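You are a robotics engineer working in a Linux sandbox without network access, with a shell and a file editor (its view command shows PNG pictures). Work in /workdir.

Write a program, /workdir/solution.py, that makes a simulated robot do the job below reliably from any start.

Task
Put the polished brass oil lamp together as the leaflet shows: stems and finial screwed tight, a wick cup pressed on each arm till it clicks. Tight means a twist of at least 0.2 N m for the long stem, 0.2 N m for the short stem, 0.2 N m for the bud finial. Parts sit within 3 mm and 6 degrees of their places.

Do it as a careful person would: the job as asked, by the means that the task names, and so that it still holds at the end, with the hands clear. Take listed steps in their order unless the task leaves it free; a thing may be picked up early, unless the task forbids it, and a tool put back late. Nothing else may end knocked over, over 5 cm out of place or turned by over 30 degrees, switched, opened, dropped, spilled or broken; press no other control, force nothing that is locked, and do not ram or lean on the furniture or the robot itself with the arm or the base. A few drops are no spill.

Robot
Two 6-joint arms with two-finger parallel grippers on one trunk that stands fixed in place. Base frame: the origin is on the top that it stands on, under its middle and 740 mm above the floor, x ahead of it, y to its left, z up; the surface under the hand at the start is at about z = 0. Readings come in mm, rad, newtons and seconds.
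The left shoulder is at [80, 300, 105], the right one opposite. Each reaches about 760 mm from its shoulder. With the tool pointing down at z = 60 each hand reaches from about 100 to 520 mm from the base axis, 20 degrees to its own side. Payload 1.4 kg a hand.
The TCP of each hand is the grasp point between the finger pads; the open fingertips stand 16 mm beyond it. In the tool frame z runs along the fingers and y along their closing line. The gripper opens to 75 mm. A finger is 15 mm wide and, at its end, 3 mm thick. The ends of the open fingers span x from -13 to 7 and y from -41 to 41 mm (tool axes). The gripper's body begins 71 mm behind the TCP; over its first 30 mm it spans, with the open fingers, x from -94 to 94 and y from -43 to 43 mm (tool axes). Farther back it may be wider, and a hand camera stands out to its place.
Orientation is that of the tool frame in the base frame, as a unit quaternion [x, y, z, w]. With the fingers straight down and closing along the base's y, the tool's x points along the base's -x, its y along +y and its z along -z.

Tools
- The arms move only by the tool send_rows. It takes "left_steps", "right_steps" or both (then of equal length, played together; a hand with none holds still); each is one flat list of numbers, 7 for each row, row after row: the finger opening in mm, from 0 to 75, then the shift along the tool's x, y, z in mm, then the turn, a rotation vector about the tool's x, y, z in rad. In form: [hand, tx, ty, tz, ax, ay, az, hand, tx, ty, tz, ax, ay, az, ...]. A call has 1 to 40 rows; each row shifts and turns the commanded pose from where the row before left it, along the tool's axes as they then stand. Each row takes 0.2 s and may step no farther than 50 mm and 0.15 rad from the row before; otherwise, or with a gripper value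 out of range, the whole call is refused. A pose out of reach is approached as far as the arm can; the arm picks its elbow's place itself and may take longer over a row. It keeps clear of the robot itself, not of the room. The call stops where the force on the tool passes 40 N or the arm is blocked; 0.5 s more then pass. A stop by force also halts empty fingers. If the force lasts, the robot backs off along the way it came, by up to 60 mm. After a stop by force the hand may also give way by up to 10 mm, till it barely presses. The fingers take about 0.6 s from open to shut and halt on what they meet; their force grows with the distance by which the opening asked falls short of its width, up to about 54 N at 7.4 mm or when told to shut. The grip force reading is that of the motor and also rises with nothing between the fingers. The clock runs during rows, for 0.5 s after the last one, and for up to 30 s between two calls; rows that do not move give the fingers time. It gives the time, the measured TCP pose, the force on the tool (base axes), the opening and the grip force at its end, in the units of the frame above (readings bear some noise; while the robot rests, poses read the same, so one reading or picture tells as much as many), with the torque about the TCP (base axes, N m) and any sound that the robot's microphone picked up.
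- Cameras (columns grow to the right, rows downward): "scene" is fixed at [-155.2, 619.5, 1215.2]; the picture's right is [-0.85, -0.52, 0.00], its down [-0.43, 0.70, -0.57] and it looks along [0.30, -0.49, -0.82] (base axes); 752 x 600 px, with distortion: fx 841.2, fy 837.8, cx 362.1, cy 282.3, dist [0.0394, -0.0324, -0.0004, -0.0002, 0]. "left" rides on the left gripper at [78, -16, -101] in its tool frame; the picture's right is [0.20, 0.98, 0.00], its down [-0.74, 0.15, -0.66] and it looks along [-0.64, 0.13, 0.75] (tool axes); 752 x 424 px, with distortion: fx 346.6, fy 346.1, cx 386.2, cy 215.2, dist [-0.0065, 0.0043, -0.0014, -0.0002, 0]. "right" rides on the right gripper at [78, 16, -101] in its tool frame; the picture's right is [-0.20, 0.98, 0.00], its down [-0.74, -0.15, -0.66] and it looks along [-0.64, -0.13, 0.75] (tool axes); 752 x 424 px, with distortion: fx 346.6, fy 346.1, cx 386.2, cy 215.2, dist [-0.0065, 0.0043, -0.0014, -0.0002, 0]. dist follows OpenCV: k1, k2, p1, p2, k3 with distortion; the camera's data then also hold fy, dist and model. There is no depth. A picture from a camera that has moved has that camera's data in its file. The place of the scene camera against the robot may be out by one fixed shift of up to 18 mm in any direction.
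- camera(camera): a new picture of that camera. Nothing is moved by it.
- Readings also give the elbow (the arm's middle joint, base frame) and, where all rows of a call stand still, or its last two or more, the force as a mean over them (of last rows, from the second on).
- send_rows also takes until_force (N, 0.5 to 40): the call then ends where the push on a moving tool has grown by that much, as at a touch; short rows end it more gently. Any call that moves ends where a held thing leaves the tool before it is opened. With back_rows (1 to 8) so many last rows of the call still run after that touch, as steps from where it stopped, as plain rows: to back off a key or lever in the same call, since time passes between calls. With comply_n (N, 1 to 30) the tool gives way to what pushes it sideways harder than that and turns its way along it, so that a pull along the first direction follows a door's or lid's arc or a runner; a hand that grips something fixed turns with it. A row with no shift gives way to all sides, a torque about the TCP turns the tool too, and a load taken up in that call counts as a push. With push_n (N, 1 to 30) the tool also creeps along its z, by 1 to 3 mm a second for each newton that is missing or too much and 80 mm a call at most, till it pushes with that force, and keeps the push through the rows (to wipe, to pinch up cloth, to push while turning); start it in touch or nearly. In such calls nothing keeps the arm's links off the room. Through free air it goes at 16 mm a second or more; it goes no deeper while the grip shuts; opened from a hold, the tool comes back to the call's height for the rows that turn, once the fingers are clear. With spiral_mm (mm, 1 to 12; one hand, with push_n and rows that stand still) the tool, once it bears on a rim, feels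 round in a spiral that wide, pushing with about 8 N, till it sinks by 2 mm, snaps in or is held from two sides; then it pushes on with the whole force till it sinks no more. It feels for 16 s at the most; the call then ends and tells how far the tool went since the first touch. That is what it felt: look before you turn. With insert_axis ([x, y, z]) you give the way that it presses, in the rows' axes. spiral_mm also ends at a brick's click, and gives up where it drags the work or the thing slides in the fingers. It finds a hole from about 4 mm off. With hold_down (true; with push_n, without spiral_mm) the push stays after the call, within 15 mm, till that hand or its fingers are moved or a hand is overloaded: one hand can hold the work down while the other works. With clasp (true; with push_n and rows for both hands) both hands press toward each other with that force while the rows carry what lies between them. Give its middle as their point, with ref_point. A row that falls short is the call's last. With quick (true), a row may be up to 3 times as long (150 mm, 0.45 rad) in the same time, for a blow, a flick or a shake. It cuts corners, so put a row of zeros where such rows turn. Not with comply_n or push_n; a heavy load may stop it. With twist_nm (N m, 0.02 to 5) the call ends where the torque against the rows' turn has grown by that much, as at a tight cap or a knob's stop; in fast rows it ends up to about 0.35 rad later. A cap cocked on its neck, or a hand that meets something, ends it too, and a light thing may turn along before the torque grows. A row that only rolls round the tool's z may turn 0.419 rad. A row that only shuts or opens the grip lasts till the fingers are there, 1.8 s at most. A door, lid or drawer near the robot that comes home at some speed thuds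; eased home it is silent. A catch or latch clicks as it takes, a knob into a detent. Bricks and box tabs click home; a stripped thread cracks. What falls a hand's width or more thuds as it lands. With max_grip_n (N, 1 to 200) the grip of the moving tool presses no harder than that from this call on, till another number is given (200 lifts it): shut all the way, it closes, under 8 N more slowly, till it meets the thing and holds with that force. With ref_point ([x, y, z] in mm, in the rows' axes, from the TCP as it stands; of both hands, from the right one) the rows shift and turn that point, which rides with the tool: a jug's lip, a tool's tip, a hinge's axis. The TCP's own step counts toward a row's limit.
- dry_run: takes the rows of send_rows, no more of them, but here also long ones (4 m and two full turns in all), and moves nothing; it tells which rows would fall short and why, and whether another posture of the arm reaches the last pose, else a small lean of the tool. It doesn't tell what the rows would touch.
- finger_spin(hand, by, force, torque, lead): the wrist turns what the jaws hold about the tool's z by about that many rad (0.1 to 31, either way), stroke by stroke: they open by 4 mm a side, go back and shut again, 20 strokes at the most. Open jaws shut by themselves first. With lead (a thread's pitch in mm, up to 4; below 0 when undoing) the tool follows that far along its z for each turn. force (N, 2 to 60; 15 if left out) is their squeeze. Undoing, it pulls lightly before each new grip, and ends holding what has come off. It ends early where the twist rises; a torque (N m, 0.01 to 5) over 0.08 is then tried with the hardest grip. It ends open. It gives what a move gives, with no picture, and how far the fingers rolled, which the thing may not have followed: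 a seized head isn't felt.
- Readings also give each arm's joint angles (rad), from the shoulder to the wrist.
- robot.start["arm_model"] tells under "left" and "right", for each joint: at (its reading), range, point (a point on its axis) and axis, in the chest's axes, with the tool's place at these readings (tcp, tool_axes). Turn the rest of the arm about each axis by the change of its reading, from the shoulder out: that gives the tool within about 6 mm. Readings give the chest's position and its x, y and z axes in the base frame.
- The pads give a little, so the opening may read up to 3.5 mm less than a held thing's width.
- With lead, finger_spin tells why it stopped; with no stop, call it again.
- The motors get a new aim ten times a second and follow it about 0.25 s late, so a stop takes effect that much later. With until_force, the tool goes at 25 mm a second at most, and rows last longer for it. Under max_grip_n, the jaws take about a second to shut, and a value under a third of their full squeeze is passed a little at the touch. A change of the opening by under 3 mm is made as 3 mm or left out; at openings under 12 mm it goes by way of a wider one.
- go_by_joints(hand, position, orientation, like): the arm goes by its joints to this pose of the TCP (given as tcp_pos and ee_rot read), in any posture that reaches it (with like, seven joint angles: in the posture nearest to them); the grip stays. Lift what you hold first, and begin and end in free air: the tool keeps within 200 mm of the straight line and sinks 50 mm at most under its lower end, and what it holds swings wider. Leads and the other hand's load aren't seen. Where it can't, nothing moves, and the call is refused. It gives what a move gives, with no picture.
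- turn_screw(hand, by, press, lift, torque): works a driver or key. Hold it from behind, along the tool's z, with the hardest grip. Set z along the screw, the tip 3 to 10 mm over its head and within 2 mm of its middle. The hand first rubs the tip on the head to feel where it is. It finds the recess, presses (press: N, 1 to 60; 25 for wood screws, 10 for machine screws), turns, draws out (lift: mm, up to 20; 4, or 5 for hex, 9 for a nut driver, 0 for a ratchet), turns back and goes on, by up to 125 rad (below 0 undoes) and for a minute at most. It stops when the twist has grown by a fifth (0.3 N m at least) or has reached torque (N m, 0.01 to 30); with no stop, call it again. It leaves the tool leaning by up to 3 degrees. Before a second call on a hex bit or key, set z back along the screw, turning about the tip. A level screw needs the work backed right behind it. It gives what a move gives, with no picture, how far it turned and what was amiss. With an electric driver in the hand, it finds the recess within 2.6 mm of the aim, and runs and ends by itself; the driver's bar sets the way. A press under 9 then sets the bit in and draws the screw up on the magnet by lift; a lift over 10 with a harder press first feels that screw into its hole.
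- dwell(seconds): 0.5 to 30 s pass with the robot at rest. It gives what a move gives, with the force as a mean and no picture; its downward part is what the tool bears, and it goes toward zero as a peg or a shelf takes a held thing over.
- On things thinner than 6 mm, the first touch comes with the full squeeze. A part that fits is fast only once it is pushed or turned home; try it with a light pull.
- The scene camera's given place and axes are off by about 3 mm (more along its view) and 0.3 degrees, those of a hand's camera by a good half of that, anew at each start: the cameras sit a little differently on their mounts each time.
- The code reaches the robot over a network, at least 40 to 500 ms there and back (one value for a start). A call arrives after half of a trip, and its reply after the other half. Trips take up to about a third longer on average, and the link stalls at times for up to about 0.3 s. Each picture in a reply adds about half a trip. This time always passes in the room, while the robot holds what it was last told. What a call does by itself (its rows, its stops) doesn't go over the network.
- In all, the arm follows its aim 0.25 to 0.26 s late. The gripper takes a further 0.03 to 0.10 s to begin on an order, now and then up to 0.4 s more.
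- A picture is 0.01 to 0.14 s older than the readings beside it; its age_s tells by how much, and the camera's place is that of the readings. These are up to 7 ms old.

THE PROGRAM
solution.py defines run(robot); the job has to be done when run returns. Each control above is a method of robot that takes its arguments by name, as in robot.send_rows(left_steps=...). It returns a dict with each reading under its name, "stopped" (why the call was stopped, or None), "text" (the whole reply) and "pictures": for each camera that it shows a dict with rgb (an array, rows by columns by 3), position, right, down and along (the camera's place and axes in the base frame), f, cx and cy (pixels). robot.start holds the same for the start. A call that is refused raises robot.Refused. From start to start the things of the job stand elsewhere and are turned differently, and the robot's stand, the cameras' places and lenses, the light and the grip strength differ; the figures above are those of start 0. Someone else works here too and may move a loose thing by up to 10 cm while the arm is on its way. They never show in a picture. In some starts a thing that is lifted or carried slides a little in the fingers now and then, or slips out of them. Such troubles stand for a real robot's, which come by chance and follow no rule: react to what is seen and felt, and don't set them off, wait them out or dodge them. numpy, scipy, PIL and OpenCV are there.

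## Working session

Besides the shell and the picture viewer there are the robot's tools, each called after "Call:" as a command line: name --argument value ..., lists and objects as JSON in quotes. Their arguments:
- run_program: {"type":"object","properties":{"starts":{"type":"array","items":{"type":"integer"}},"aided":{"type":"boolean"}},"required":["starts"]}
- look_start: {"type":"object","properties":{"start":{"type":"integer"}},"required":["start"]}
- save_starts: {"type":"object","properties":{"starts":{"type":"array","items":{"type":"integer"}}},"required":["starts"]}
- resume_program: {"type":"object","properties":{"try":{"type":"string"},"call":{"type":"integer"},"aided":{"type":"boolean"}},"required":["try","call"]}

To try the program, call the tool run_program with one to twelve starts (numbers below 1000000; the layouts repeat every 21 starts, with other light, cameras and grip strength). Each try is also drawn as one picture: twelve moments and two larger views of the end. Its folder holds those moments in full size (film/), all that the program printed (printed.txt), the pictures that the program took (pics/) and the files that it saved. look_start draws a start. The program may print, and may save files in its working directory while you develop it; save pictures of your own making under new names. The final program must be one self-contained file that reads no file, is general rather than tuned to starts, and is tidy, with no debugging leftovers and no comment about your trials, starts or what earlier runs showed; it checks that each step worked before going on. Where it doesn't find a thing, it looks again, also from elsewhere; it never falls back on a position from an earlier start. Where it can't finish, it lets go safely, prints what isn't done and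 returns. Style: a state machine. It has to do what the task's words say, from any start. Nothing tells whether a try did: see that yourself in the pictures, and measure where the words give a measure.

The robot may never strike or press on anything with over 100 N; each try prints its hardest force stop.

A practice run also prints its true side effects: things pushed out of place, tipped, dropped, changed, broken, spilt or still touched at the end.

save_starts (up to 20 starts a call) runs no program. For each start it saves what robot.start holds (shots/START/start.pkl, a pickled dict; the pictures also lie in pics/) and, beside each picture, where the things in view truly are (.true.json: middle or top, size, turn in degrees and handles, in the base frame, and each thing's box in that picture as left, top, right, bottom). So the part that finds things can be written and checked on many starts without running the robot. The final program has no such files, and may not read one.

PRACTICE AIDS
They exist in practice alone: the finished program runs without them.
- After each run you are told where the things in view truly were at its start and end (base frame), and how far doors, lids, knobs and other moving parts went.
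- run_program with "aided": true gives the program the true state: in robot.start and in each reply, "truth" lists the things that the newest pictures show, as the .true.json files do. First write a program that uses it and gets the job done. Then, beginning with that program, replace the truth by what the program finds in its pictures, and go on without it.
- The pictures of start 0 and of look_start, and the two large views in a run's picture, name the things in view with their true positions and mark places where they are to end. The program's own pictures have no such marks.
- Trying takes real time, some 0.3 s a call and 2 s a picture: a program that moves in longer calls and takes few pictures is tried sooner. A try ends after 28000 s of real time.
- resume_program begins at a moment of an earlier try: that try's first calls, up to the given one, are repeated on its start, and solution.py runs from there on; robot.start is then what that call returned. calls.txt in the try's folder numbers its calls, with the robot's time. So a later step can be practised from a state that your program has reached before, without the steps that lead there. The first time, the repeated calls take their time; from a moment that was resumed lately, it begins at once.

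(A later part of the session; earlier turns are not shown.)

View /workdir/start0/pics/000_scene.png

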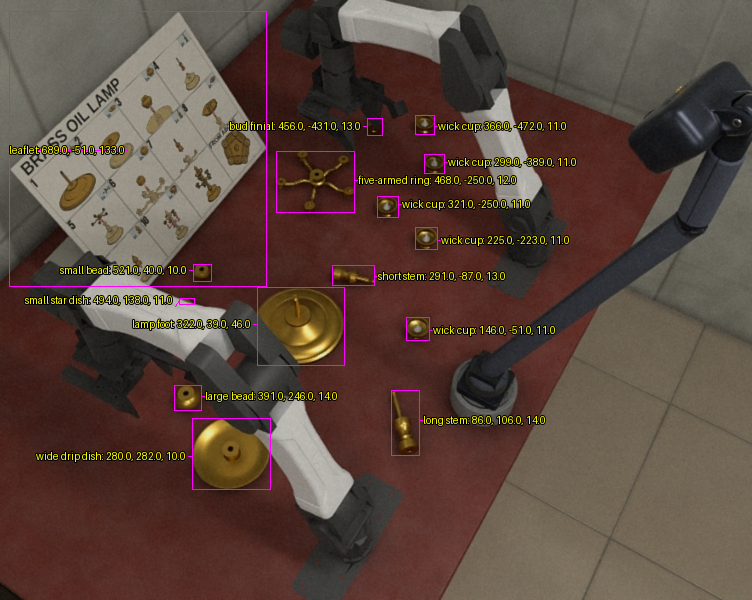

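```bash
cd /workdir && cat tools/det.py tools/layouts.py tools/mock.py tools/track0.py; cat exp.py arm.py; cat solution.py; ls runs/021_start1 runs/021_start1/pics | head -50; cat shots/0/pics/*scene.true.json | head -60
```

```text
from track0 import *
from layouts import things
from mont import mont
class R:
    def __init__(s,S): s.S=S
    def camera(s,camera): return s.S
def report(W,T):
    T=[t for t in T if t['name']!='leaflet']; out=[]; used=set()
    for b in W.parts:
        i=int(np.argmin([norm((b.centre-t['centre'])[:2]) for t in T])); t=T[i]; d=norm((b.centre-t['centre'])[:2]); n=NAME[t['name']]
        if d>40: out.append(f'GHOST {b.kind.name} {b.sure} {b.centre.round()}'); continue
        used.add(i)
        if n!=b.kind.name or abs(tilt_of(b.pose)/DEG-t['tilt'])>10 or t['tilt']>45 and abs(wrap(heading(b.pose[:3,2])-t['yaw']*DEG))>.3: out.append(f"{n}->{b.kind.name}{tilt_of(b.pose)/DEG:.0f}"+'!!'*int(b.sure))
    lead=lambda t:any(norm((l-t['centre'])[:2])<70 for l in W.leads)
    return f"sure {sum(b.sure for b in W.parts)}/{len(W.parts)} leads {len(W.leads)} miss {[NAME[t['name']]+'?'*lead(t) for i,t in enumerate(T) if i not in used]} {out}"
if __name__=='__main__':
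  ims=[]
  for n in map(int,sys.argv[1:]):
    S=pickle.load(open(f'/workdir/shots/{n}/start.pkl','rb')); W=World(R(S)); t=time.time()
    for s in SIDES: W.hands[s].follow(readq(S,s),75.)
    W.look('scene'); print(n,f'{time.time()-t:.1f}s',report(W,things(n))); ims.append(draw(W.last_scene,W.parts,{b:b.kind.name for b in W.parts}))
  mont(ims[:2],'/workdir/my/m1.png',2)
import json,glob,pickle,numpy as np,cv2,sys
sys.path.insert(0,'/workdir'); sys.path.insert(0,'/workdir/tools')
from mont import mont
def things(n):
    T=[]
    for m in (n%21,n%21+21):
      for f in glob.glob(f'/workdir/shots/{m}/pics/*.true.json'):
        if m!=n: continue
        for t in json.load(open(f))['things']:
            if not any(u['name']==t['name'] and np.hypot(*(np.array(u['centre'])-t['centre'])[:2])<20 for u in T): T.append(t)
    return T
if __name__=='__main__':
    ims=[]
    for n in range(21):
        im=np.full((300,440,3),255,np.uint8); s=0.28
        P=lambda p:(int(220-p[1]*s),int(250-p[0]*s))
        S=pickle.load(open(f'/workdir/shots/{n}/start.pkl','rb'))
        for sg,side in((1,'left'),(-1,'right')):
            cv2.circle(im,P((60,300*sg)),int(50*s),(150,150,150),-1); cv2.circle(im,P((60,300*sg)),int(500*s),(220,220,220),1); cv2.line(im,P((60,300*sg)),P(S[side+'_tcp_pos']),(180,180,180),2)
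        cv2.circle(im,P((0,0)),int(48*s),(150,150,150),-1)
        T=things(n)
        for t in T:
            c=np.array(t['centre'][:2]); a=np.radians(t['yaw']); d=np.array([np.cos(a),np.sin(a)]); e=np.array([-d[1],d[0]])
            if 'leaflet' in t['name']:
                cv2.polylines(im,[np.array([P(c+d*i*210+e*j*96) for i,j in((1,1),(1,-1),(-1,-1),(-1,1))])],True,(0,150,0))
            elif t['tilt']>45: cv2.arrowedLine(im,P(c-d*t['size'][2]/2),P(c+d*t['size'][2]/2),(0,0,255),2,tipLength=.3)
            else:
                cv2.circle(im,P(c),int(t['size'][0]/2*s),(200,100,0) if 'cup' in t['name'] else (0,0,0),2 if 'foot' in t['name'] else 1)
                if t['size'][0]>70: cv2.putText(im,t['name'].split()[-2][:2],(P(c)[0]-8,P(c)[1]+4),0,.35,(0,0,0))
        cv2.putText(im,f"{n} n={len(T)} cam{np.round(S['pictures']['scene']['position'])}",(2,12),0,.4,(0,0,0)); cv2.rectangle(im,(0,0),(439,299),(0,0,0)); ims.append(im)
    mont(ims,'/workdir/my/layouts.png',4)
"kinematic mock: python tools/mock.py RUN INDEX(log index)"
import sys,runpy; sys.path.insert(0,'/workdir'); sys.path.insert(0,'/workdir/tools')
import glob,pickle,os,copy
from kin import *
S0=pickle.load(open('/workdir/shots/0/start.pkl','rb'))
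class M:
    Refused=Exception
    def __init__(s,st):
        s.start=st; s.d=copy.deepcopy(st); s.k={c:Kin(S0,c) for c in('left','right')}; s.d['text']=''
    def send_rows(s,**kw):
        for c in s.k:
            if c+'_steps' in kw:
                p=np.array(s.d[c+'_tcp_pos']); R=Rot.from_quat(s.d[c+'_ee_rot']).as_matrix(); q=np.array(s.d[c+'_joint angles'])
                rows=np.reshape(kw[c+'_steps'],(-1,7)); assert len(rows)<=40
                for r in rows:
                    assert np.linalg.norm(r[1:4])<=50 and np.linalg.norm(r[4:])<=.15,r
                    p=p+R@r[1:4]; R=R@rot(r[4:]); q[J6],e=s.k[c].ik(p,R,q[J6],0)
                s.d[c+'_tcp_pos']=p; s.d[c+'_ee_rot']=Rot.from_matrix(R).as_quat(); s.d[c+'_joint angles']=q
        return dict(s.d)
    def __getattr__(s,n): return lambda **kw: dict(s.d)
L=pickle.load(open(glob.glob(f'/workdir/runs/{int(sys.argv[1]):03d}_*')[0]+'/log.pkl','rb'))
i=int(sys.argv[2])
while 'left_tcp_pos' not in L[i][2]: i-=1
os.chdir('/tmp'); import io,contextlib
with contextlib.redirect_stdout(io.StringIO()): runpy.run_path('/workdir/solution.py')['run'](M(L[i][2]))
print('mock ok')
"track logged survey runs from truth poses; stores measurements"
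import os; os.environ['OMP_NUM_THREADS']=os.environ['OPENBLAS_NUM_THREADS']='1'
import sys,time,pickle; sys.path[:0]=['/workdir','/workdir/tools']
from ld import load
from lamp import *
import lamp
NAME={'lamp foot':'foot','wide drip dish':'dish','large bead':'large','small bead':'small','five-armed ring':'ring','small star dish':'star','long stem':'long','short stem':'short','bud finial':'finial','wick cup':'cup'}
def readq(d,s):
    q=np.array(d[s+'_joint angles'])[[0,1,3,4,5,6]]; q[4]-=np.pi/2
    if s=='left': q[[0,4,5]]*=-1
    return q
def draw(pic,parts,notes={}):
    im=pic.rgb[:,:,::-1].astype(np.uint8).copy()
    for b in parts:
        P,n=pic.outline(b.kind,b.pose)
        if not len(P): continue
        h=pic.hidden(P); U=pic.pixels(P); ins=pic.inside(U,0)
        for u,hh in zip(U[ins],h[ins]): im[int(round(u[1])),int(round(u[0]))]=(255,0,0) if hh else (255,255,0)
        if b in notes and ins.any(): cv2.putText(im,notes[b],tuple(int(v) for v in U[ins].max(0)),0,.4,(0,255,0))
    return im
def run(r,show=None,keep=None):
    L,P=load(r); B=Belief(); H={s:Hand(B,s) for s in SIDES}; parts=[]; seen=[]
    for d in [x[2] for x in L]:
        for t in d.get('truth') or []:
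            if t['name']=='leaflet' or any(norm(np.array(t['centre'])-c)<20 for c in seen): continue
            seen.append(t['centre']); k=KINDS[NAME[t['name']]]; ly=t['tilt']>45; rest=k.rests[int(ly)]
            T=spin('z',t['yaw']*DEG)@spin('y',rest.tilt); o=np.array(t['centre'])-T[:3,2]*t['size'][2]/2; o[2]=rest.height
            s=1 if k.round else 4
            parts.append(Part(B,k,shift(o)@T,[s,s,.5 if ly else .2,.01 if ly else .002,.01 if ly else .002,.03 if ly else .05]))
    for b in parts:
        if not b.kind.round:
            best=(0,)
            for p in [p for p in P if p['cam']=='scene']+[dict(L[0][2]['pictures']['scene'],rgb=cv2.imread(P[0]['file'].rsplit('/',1)[0]+'/000_scene.png')[:,:,::-1],read=L[0][2])]:
                for s in H: H[s].follow(readq(p['read'],s),75.)
                C=shift(p['position']); C[:3,:3]=np.c_[p['right'],p['down'],p['along']]; pic=Picture(p,Frame(Belief(),None,C,[1]*6),H.values())
                for a in np.arange(12)*6*DEG:
                    f=pic.fit(b.kind,b.local@spin('z',a),np.diag([10,10,5,.005,.005,.05])**2)
                    if f.score*f.shown>best[0]: best=(f.score*f.shown,a+f.twist[5])
            b.local=b.local@spin('z',best[1] if best[0]>.3 else -18*DEG)
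    M=[]; out=[]
    for p in P:
        if p['cam']=='scene': continue
        h=H[p['cam']]
        for s in H: H[s].follow(readq(p['read'],s),75.)
        pic=Picture(p,h.camera,H.values()); notes={}; ms=[]
        for b in sorted(parts,key=lambda b:-b.kind.size*pic.detail(b.centre)*(0.3 if pic.hidden(b.centre[None],8)[0] else 1)):
            if pic.detail(b.centre)*b.kind.size<20: continue
            A=b.jacobian(b.centre)-h.camera.jacobian(b.centre); S=A@B.cov@A.T
            f=pic.fit(b.kind,b.pose,S*2,pic.cover([o for o in parts if o is not b]))
            if f.score>0: notes[b]=f'{f.score:.2f}/{f.shown:.1f}'; out.append((b.kind.name,f.score,f.shown,pic.detail(b.centre)))
            if f.score>.6 and f.shown>.3 and pic.detail(b.centre)>.7:
                C=h.camera.pose; Q=np.kron(np.eye(2),C[:3,:3].T)
                ms.append(dict(part=parts.index(b),rel=inverse(C)@moved_by(b.pose,f),info=Q@f.information@Q.T,pull=Q@(f.pull-f.information@f.twist),S=Q@S@Q.T,score=f.score))
                B.update(A,f.information,f.pull)
        M.append(dict(cam=p['cam'],q=h.read,ms=ms,file=p['file'],data={k:p[k] for k in('f','fy','cx','cy','dist')}))
        if show is not None: show.append(draw(pic,parts,notes))
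    for s,h in H.items(): print(s,'off',(h.errors[0]/DEG).round(1),'base',(origin(h.parent.local)-[60,300*SIDES[s],0]).round(1),(turn_vector(h.parent.local)/DEG).round(1),'mount',(origin(h.camera.local)-origin(CAMERA_MOUNTS[s])).round(1))
    print({k:round(float(np.median([o[1] for o in out if o[0]==k and o[2]>.3] or [0])),2) for k in KINDS},sum(len(m['ms']) for m in M),'of',sum(o[2]>.3 for o in out))
    return dict(parts=[(b.kind.name,b.local) for b in parts],M=M)
RUNS=[6,22]+[f'/workdir/runs/021_start{n}' for n in (1,2,4,8,11,20)]
if __name__=='__main__':
    from mont import mont
    for i in map(int,sys.argv[1:]):
        t=time.time(); ims=[]; D=run(RUNS[i],ims); pickle.dump(D,open(f'/workdir/my/meas{i}.pkl','wb')); print(RUNS[i],round(time.time()-t))
        mont([ims[k] for k in np.linspace(0,len(ims)-1,4).astype(int)],'/workdir/my/m1.png',2)
from arm import *
rad=np.radians
CAL0={'left':np.r_[rad([-0.34,0.97,0.25,-4,-0.42,1.65]),-14.3,2,-0.9,rad([-0.12,-1.43,0])],'right':np.r_[rad([-0.07,1.01,0.16,2.36,-0.3,2.45]),9.8,-3,-8,rad([0.11,-1.56,0])]}
T0=pickle.load(open('/workdir/runs/006_start0/log.pkl','rb'))[0][2]['truth']
Z=np.array([0,0,1.])
def thing(n,T=T0): return [t for t in T if n in t['name']][0]
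def look(a,target,yaw,dist,pitch=50,below=0):
    R=tool(rad(yaw),rad(pitch)); cam=np.array([78,-16*a.sg,-101.]); along=R@unit(-cam)
    return np.array(target)+below*Z-along*dist-R@cam,R
def say(r,*names):
    for t in r.last['truth']:
        if any(n in t['name'] for n in names): print('    TRUE',t['name'],t['centre'],'yaw',t['yaw'],'tilt',t['tilt'],{k:v for k,v in t.items() if k not in('name','centre','yaw','tilt','size')})
def now(r,n): return thing(n,r.last['truth'])
def pick(r,a,name,h,pitch=35,w=55,yaw=None,zl=20,t=None,**kw):
    t=t or now(r,name); c=np.array(t['centre']); print('==== pick',name)
    az=np.arctan2(c[1]-300*a.sg,c[0]-60)
    if t['tilt']>45:
        yaw=rad(t['yaw']); p=c+(h-t['size'][2]/2)*np.array([np.cos(yaw),np.sin(yaw),0]); p[2]=zl; R=tool(yaw,rad(pitch))
    else: p=np.r_[c[:2],h]; R=tool(az if yaw is None else rad(yaw),rad(pitch))
    a.w=w; a.bias*=0
    a.goj(np.r_[p[:2],200],tool(az,0.7)); a.goj(p+50*Z,R); a.go(p); a.grip(0,**kw); say(r,name); a.go(p+50*Z); a.settle(); say(r,name); r.camera(camera=a.side)
    print('bias',a.bias*1000)
    a.goj(np.r_[p[:2],200],tool(az,0.7))
def centre(r,a,name,xy,tol=0.8):
    for i in range(5):
        t=now(r,name); c=np.array(t['centre']); e=np.r_[xy-c[:2],0]; say(r,name)
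        if np.abs(e).max()<tol: break
        a.go(a.cmd()[0]+e*0.8)
def reset(r,a):
    p,R=a.read(); a.sync(); r.go_by_joints(hand=a.side,position=list(map(float,p)),orientation=list(map(float,Rot.from_matrix(R).as_quat())),like=r.last[a.side+'_joint angles'])
def turn(a,C,deg,step=6,dz=0,**kw):
    p,R=a.cmd(); n=int(np.ceil(abs(deg)/step)); qs=[]; q=a.qc
    for i in range(1,n+1):
        Q=rot(Z*rad(deg)*i/n); q=a.ik(C+Q@(p-C)+dz*Z*i/n,Q@R,q); qs.append(q)
    return a.send(qs,**kw)
def s2(r,*N): print('      ',[(t['name'][:8],t['centre'],t['yaw'],t['tilt']) for t in r.last['truth'] if any(n in t['name'] for n in N)])
def centre(r,a,name,xy,tol=0.8):
    for i in range(5):
        t=now(r,name) if isinstance(name,str) else name(); c=np.array(t['centre']); e=np.r_[xy-c[:2],0]; print('       centre',c,t['tilt'])
        if np.abs(e).max()<tol or r.last['text']=='': break
        assert np.abs(e).max()<20
        a.go(a.cmd()[0]+e*0.8)
def wiggle(a,rad_=3,n=16):
    p,R=a.cmd(); qs=[a.ik(p+rad_*np.sin(np.pi*(i+1)/n)*np.array([np.cos(i*1.05),np.sin(i*1.05),0]),R) for i in range(n)]
    a.send(qs)
def home(a): a.goj([330,300*a.sg,220],tool(0,rad(40)),quiet=True)
def footxy(r): return np.r_[now(r,'foot')['centre'][:2],0]
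def thread(r,a,o,name,h,top,z,yaw,pitch=35,off=(0,0),there=False):
    F=footxy(r)
    if not there:
        o.goj(*look(o,F+top*Z,-60*o.sg,300,pitch=45,below=20),quiet=True)
        a.goj([380,150*a.sg,h+top+30],tool(rad(yaw/2),rad(pitch+10)),quiet=True)
    a.goj(F+(h+top+25)*Z,tool(rad(yaw),rad(pitch))); a.settle(1); a.go(F+(h+top+6)*Z); a.settle(1); centre(r,a,name,F[:2]+off)
    r.camera(camera='left'); r.camera(camera='right')
    a.go(a.cmd()[0]-14*Z,mm=2); s2(r,name)
    if a.true()[0][2]-a.cmd()[0][2]>5: wiggle(a,5,24); s2(r,name)
    assert a.true()[0][2]-a.cmd()[0][2]<7
    a.go(np.r_[a.cmd()[0][:2],h+z-3],mm=4); s2(r,name,'foot')
    a.bias*=0; a.go(np.r_[a.cmd()[0][:2],h+z],quiet=True); a.grip(50,quiet=True); s2(r,name); a.go(np.r_[a.cmd()[0][:2],top+35],quiet=True); r.camera(camera=o.side)
    home(a); home(o)
def screwon(r,a,o,name,top,lean,y0,y1,spiral=False):
    F=footxy(r); t=now(r,name); c=np.array(t['centre']); yaw=rad(t['yaw']); Ln=t['size'][2]
    p=c+(6-Ln/2)*np.array([np.cos(yaw),np.sin(yaw),0]); p[2]=18; R=tool(yaw,rad(lean)); a.w=50; a.bias*=0
    a.goj([230,170*a.sg,120],tool(yaw/2,rad(10)),quiet=True)
    a.goj(p+50*Z,R,quiet=True); a.go(p); a.grip(0); a.go(p+50*Z); a.settle(1); s2(r,name); r.camera(camera=a.side)
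    a.goj([230,170*a.sg,120],tool(yaw/2,rad(10)),quiet=True)
    a.goj([350,200*a.sg,top+50],tool(0,rad(90+lean)),quiet=True); assert a.width()>5
    o.goj(*look(o,F+top*Z,-70*o.sg,330,pitch=45,below=20),quiet=True)
    a.goj(F+(top+50)*Z,tool(rad(y0-10),rad(90+lean))); a.settle(1); a.go(F+(top+14)*Z); a.settle(1); s2(r,name)
    centre(r,a,name,F[:2]); r.camera(camera='left'); r.camera(camera='right')
    if spiral:
        a.go(a.cmd()[0]+[2,2,-6]); a.send([a.qc]*3,push_n=8,spiral_mm=5,insert_axis=list(map(float,a.cmd()[1].T@-Z))); s2(r,name); reset(r,a)
    else:
        a.go(a.cmd()[0]-17*Z,mm=2); s2(r,name); wiggle(a,5,24); s2(r,name)
    turn(a,F,-60); s2(r,name); assert now(r,name)['foot_top_z'][0]<top-3
    a.bias*=0; a.go(F+(top+2)*Z); a.grip(50); s2(r,name); a.go(a.cmd()[0],tool(rad(y0-70),rad(55))); turn(a,F,70,8,quiet=True)
    for k in range(14):
        a.grip(0,quiet=True); d=turn(a,F,y1-y0,8,twist_nm=0.3); s2(r,name,'foot','ring')
        if d['stopped']: print(d['stopped']); break
        a.grip(50,quiet=True); turn(a,F,y0-y1,8,dz=-.38,quiet=True)
    a.grip(50); p,R=a.cmd(); a.go(p-80*R[:,2]); home(a); home(o)
import numpy as np, pickle
from kin import *
from dev import Rec
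class Arm:
    def __init__(s,r,side,cal=None):
        s.r=r; s.side=side; s.sg=1 if side=='left' else -1
        s.k=Kin(pickle.load(open('/workdir/shots/0/start.pkl','rb')),side); s.w=75
        s.cal=np.zeros(12) if cal is None else np.array(cal); s.base=np.array([60,300.*s.sg,64])
        s.sync()
    def q(s): return np.array(s.r.last[s.side+'_joint angles'])[J6]
    def read(s):
        d=s.r.last; return np.array(d[s.side+'_tcp_pos']),Rot.from_quat(d[s.side+'_ee_rot']).as_matrix()
    def force(s): return np.array(s.r.last[s.side+'_contact_force'])
    def width(s): return s.r.last[s.side+'_gripper_width']
    def sync(s): s.qc=s.q()
    def true(s,q=None):
        p,R=s.k.fk((s.q() if q is None else q)+s.cal[:6]); B=rot(s.cal[9:12])
        return B@(p-s.base)+s.base+s.cal[6:9],B@R
    def cmd(s): return s.true(s.qc)
    def ik(s,p,R,q=None):
        B=rot(s.cal[9:12]); p=B.T@(np.array(p,float)-s.base-s.cal[6:9])+s.base; R=B.T@R
        rng=s.k.rng; s.k.rng=rng+s.cal[:6,None]
        q1,e=s.k.ik(p,R,(s.qc if q is None else q)+s.cal[:6],0.01)
        if e>0.5: q1,e=s.k.ik(p,R,None,0.01)
        s.k.rng=rng
        return q1-s.cal[:6] if e<0.5 else None
    def rows(s,qs,ws=None):
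        pp,RR=s.k.fk(s.qc); rows=[]
        for i,q in enumerate(qs):
            a,b=s.k.fk(q); rows+=[s.w if ws is None else ws[i],*(RR.T@(a-pp)),*rotvec(RR.T@b)]; pp,RR=a,b
        s.qc=qs[-1]
        return [float(x) for x in rows]
    def send(s,qs,ws=None,quiet=False,**kw):
        d=s.r.send_rows(**{s.side+'_steps':s.rows(qs,ws)},**kw)
        if not quiet: s.show(d)
        return d
    def show(s,d):
        p,R=s.true(); pc,Rc=s.cmd()
        ex=[l for l in d['text'].split('\n') if not l.startswith(('t:','left_','right_','chest')) and 'joints allow' not in l]
        print(len(s.r.log)-1,s.side[0],d['t'],'at',p.round(1),'err',(p-pc).round(1),np.degrees(rotvec(R@Rc.T)).round(1),'F',d[s.side+'_contact_force'],d[s.side+'_wrist_torque'],'w',d[s.side+'_gripper_width'],d[s.side+'_gripper_force'],*ex)
    def goj(s,p,R,mm=40,rad=0.12,**kw):
        q0=s.qc; q1=s.ik(p,R)
        if q1 is None: raise RuntimeError(f'unreachable {s.side} {p}')
        for n in range(1,80):
            qs=[q0+(q1-q0)*i/n for i in range(n+1)]; P=[s.k.fk(q) for q in qs]
            if all(np.linalg.norm(a[0]-b[0])<mm and np.linalg.norm(rotvec(a[1].T@b[1]))<rad for a,b in zip(P,P[1:])): break
        for i in range(1,n+1,40): d=s.send(qs[i:i+40],**kw)
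        return d
    def go(s,p,R=None,mm=15,rad=0.1,still=0,**kw):
        p0,R0=s.cmd(); R=R0 if R is None else R; p=np.array(p,float); v=rotvec(R@R0.T)
        n=max(1,int(np.ceil(max(np.linalg.norm(p-p0)/mm,np.linalg.norm(v)/rad)))); qs=[]; q=s.qc
        for i in range(1,n+1):
            q=s.ik(p0+(p-p0)*i/n,rot(v*i/n)@R0,q)
            if q is None: raise RuntimeError(f'unreachable {s.side} {p}')
            qs.append(q)
        return s.send(qs+[q]*still,**kw)
    def grip(s,w,n=1,**kw):
        s.w=w; return s.send([s.qc]*n,**kw)
class Arm2(Arm):
    "qc = wanted joints; command = qc + bias"
    def sync(s): s.qc=s.q(); s.bias=np.zeros(6); s.sent=s.read()
    def rows(s,qs,ws=None):
        pp,RR=s.sent; rows=[]
        for i,q in enumerate(qs):
            a,b=s.k.fk(q+s.bias); rows+=[s.w if ws is None else ws[i],*(RR.T@(a-pp)),*rotvec(RR.T@b)]; pp,RR=a,b
        s.qc=qs[-1]; s.sent=pp,RR
        return [float(x) for x in rows]
    def send(s,qs,ws=None,quiet=False,**kw):
        d=super().send(qs,ws,quiet,**kw)
        if 'now the measured' in d['text'] or 'out of reach' in d['text']: s.sync(); print('   SYNC')
        return d
    def settle(s,n=2):
        for i in range(n):
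            s.bias=s.bias+0.8*(s.qc-s.q()); s.send([s.qc])
import sys,os
sys.path.insert(0,'/workdir')
from exp import *
def run(robot):
    r=Rec(robot)
    try:
        A={s:Arm2(r,s,CAL0[s]) for s in CAL0}
        def shot(a,c,yaw,back,z,pitch):
            p=np.r_[np.array(c[:2])-back*np.array([np.cos(rad(yaw)),np.sin(rad(yaw))]),z]; R=tool(rad(yaw),rad(pitch))
            if a.ik(p,R) is None or a.ik(np.r_[p[:2],125],tool(rad(yaw),rad(max(35,pitch)))) is None: print('skip',c,yaw,file=sys.stderr); return
            a.goj(np.r_[p[:2],125],tool(rad(yaw),rad(max(35,pitch))),quiet=True); a.goj(p,R,quiet=True); r.camera(camera=a.side); a.goj(np.r_[p[:2],125],tool(rad(yaw),rad(max(35,pitch))),quiet=True)
        l,g=A['left'],A['right']; C=lambda n:thing(n)['centre']
        home(l); home(g)
        shot(l,C('large'),20,-20,28,42)
        shot(l,C('star'),-20,62,28,42)
        shot(l,C('star'),-20,-10,55,18)
        shot(l,C('drip'),-60,75,30,35)
        home(l)
        shot(l,C('foot'),-80,95,30,40)
        shot(l,C('long'),-125,-35,55,0)
        home(l)
        shot(g,C('small bead'),36,-22,28,42)
        shot(g,C('short'),107,-35,55,0)
        shot(g,[299,-389],0,-25,28,42)
        shot(g,[299,-389],0,-25,50,35)
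        shot(g,C('finial'),29,-35,55,0)
        shot(g,C('ring'),25,95,28,42)
        shot(g,C('ring'),-40,95,28,42)
        shot(g,C('ring'),0,30,50,35)
        shot(g,C('ring'),0,0,80,0)
        home(g)
    finally:
        r.save()
runs/021_start1:
calls.txt
film
film.png
log.pkl
pics
printed.txt
solution.py

runs/021_start1/pics:
000_left.json
000_left.png
000_right.json
000_right.png
000_scene.json
000_scene.png
006_scene.json
006_scene.png
009_scene.json
009_scene.png
011_left.json
011_left.png
014_left.json
014_left.png
016_left.json
016_left.png
018_left.json
018_left.png
021_left.json
021_left.png
023_left.json
023_left.png
025_left.json
025_left.png
028_left.json
028_left.png
030_left.json
030_left.png
033_left.json
033_left.png
035_left.json
035_left.png
038_left.json
038_left.png
040_left.json
040_left.png
043_left.json
043_left.png
045_left.json
045_left.png
{"time_s": 0.0, "things": [{"name": "lamp foot", "centre": [322.0, 39.0, 46.0], "size": [150.0, 150.0, 91.0], "yaw": -5.0, "tilt": 0, "foot_top_z": [0.0, 91.0], "box": [257, 287, 344, 365]}, {"name": "wide drip dish", "centre": [280.0, 282.0, 10.0], "size": [116.0, 116.0, 20.0], "yaw": -4.0, "tilt": 0, "foot_top_z": [0.0, 20.0], "box": [192, 418, 270, 489]}, {"name": "large bead", "centre": [391.0, 246.0, 14.0], "size": [41.0, 39.0, 28.0], "yaw": 72.0, "tilt": 0, "foot_top_z": [0.0, 28.0], "box": [174, 385, 201, 410]}, {"name": "five-armed ring", "centre": [468.0, -250.0, 12.0], "size": [148.0, 142.0, 24.0], "yaw": -15.0, "tilt": 0, "foot_top_z": [0.0, 24.0], "box": [276, 151, 354, 212]}, {"name": "small bead", "centre": [521.0, 40.0, 10.0], "size": [30.0, 29.0, 20.0], "yaw": 86.0, "tilt": 0, "foot_top_z": [0.0, 20.0], "box": [193, 264, 211, 281]}, {"name": "small star dish", "centre": [494.0, 138.0, 11.0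], "size": [80.0, 80.0, 22.0], "yaw": 105.0, "tilt": 0, "foot_top_z": [0.0, 22.0], "box": [179, 298, 194, 304]}, {"name": "long stem", "centre": [86.0, 106.0, 14.0], "size": [30.0, 30.0, 103.0], "yaw": -46.0, "tilt": 92, "foot_top_z": [-2.0, 30.0], "box": [391, 390, 419, 455]}, {"name": "short stem", "centre": [291.0, -87.0, 13.0], "size": [28.0, 28.0, 69.0], "yaw": -163.0, "tilt": 92, "foot_top_z": [-2.0, 28.0], "box": [332, 265, 374, 285]}, {"name": "bud finial", "centre": [456.0, -431.0, 13.0], "size": [28.0, 28.0, 54.0], "yaw": -61.0, "tilt": 93, "foot_top_z": [-2.0, 29.0], "box": [367, 118, 382, 135]}, {"name": "wick cup", "centre": [321.0, -250.0, 11.0], "size": [37.0, 37.0, 22.0], "yaw": 125.0, "tilt": 0, "foot_top_z": [0.0, 22.0], "box": [377, 196, 398, 217]}, {"name": "wick cup", "centre": [146.0, -51.0, 11.0], "size": [37.0, 37.0, 22.0], "yaw": 23.0, "tilt": 0, "foot_top_z": [0.0, 22.0], "box": [406, 317, 429, 340]}, {"name": "wick cup", "centre": [225.0, -223.0, 11.0], "size": [37.0, 37.0, 22.0], "yaw": -63.0, "tilt": 0, "foot_top_z": [0.0, 22.0], "box": [415, 227, 437, 249]}, {"name": "wick cup", "centre": [366.0, -472.0, 11.0], "size": [37.0, 37.0, 22.0], "yaw": 112.0, "tilt": 0, "foot_top_z": [0.0, 22.0], "box": [415, 115, 434, 134]}, {"name": "wick cup", "centre": [299.0, -389.0, 11.0], "size": [37.0, 37.0, 22.0], "yaw": 164.0, "tilt": 0, "foot_top_z": [0.0, 22.0], "box": [424, 154, 444, 173]}, {"name": "leaflet", "centre": [689.0, -51.0, 133.0], "size": [420.0, 193.0, 265.0], "yaw": -88.0, "tilt": 0, "foot_top_z": [0.0, 265.0], "box": [9, 11, 266, 286]}]}
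```

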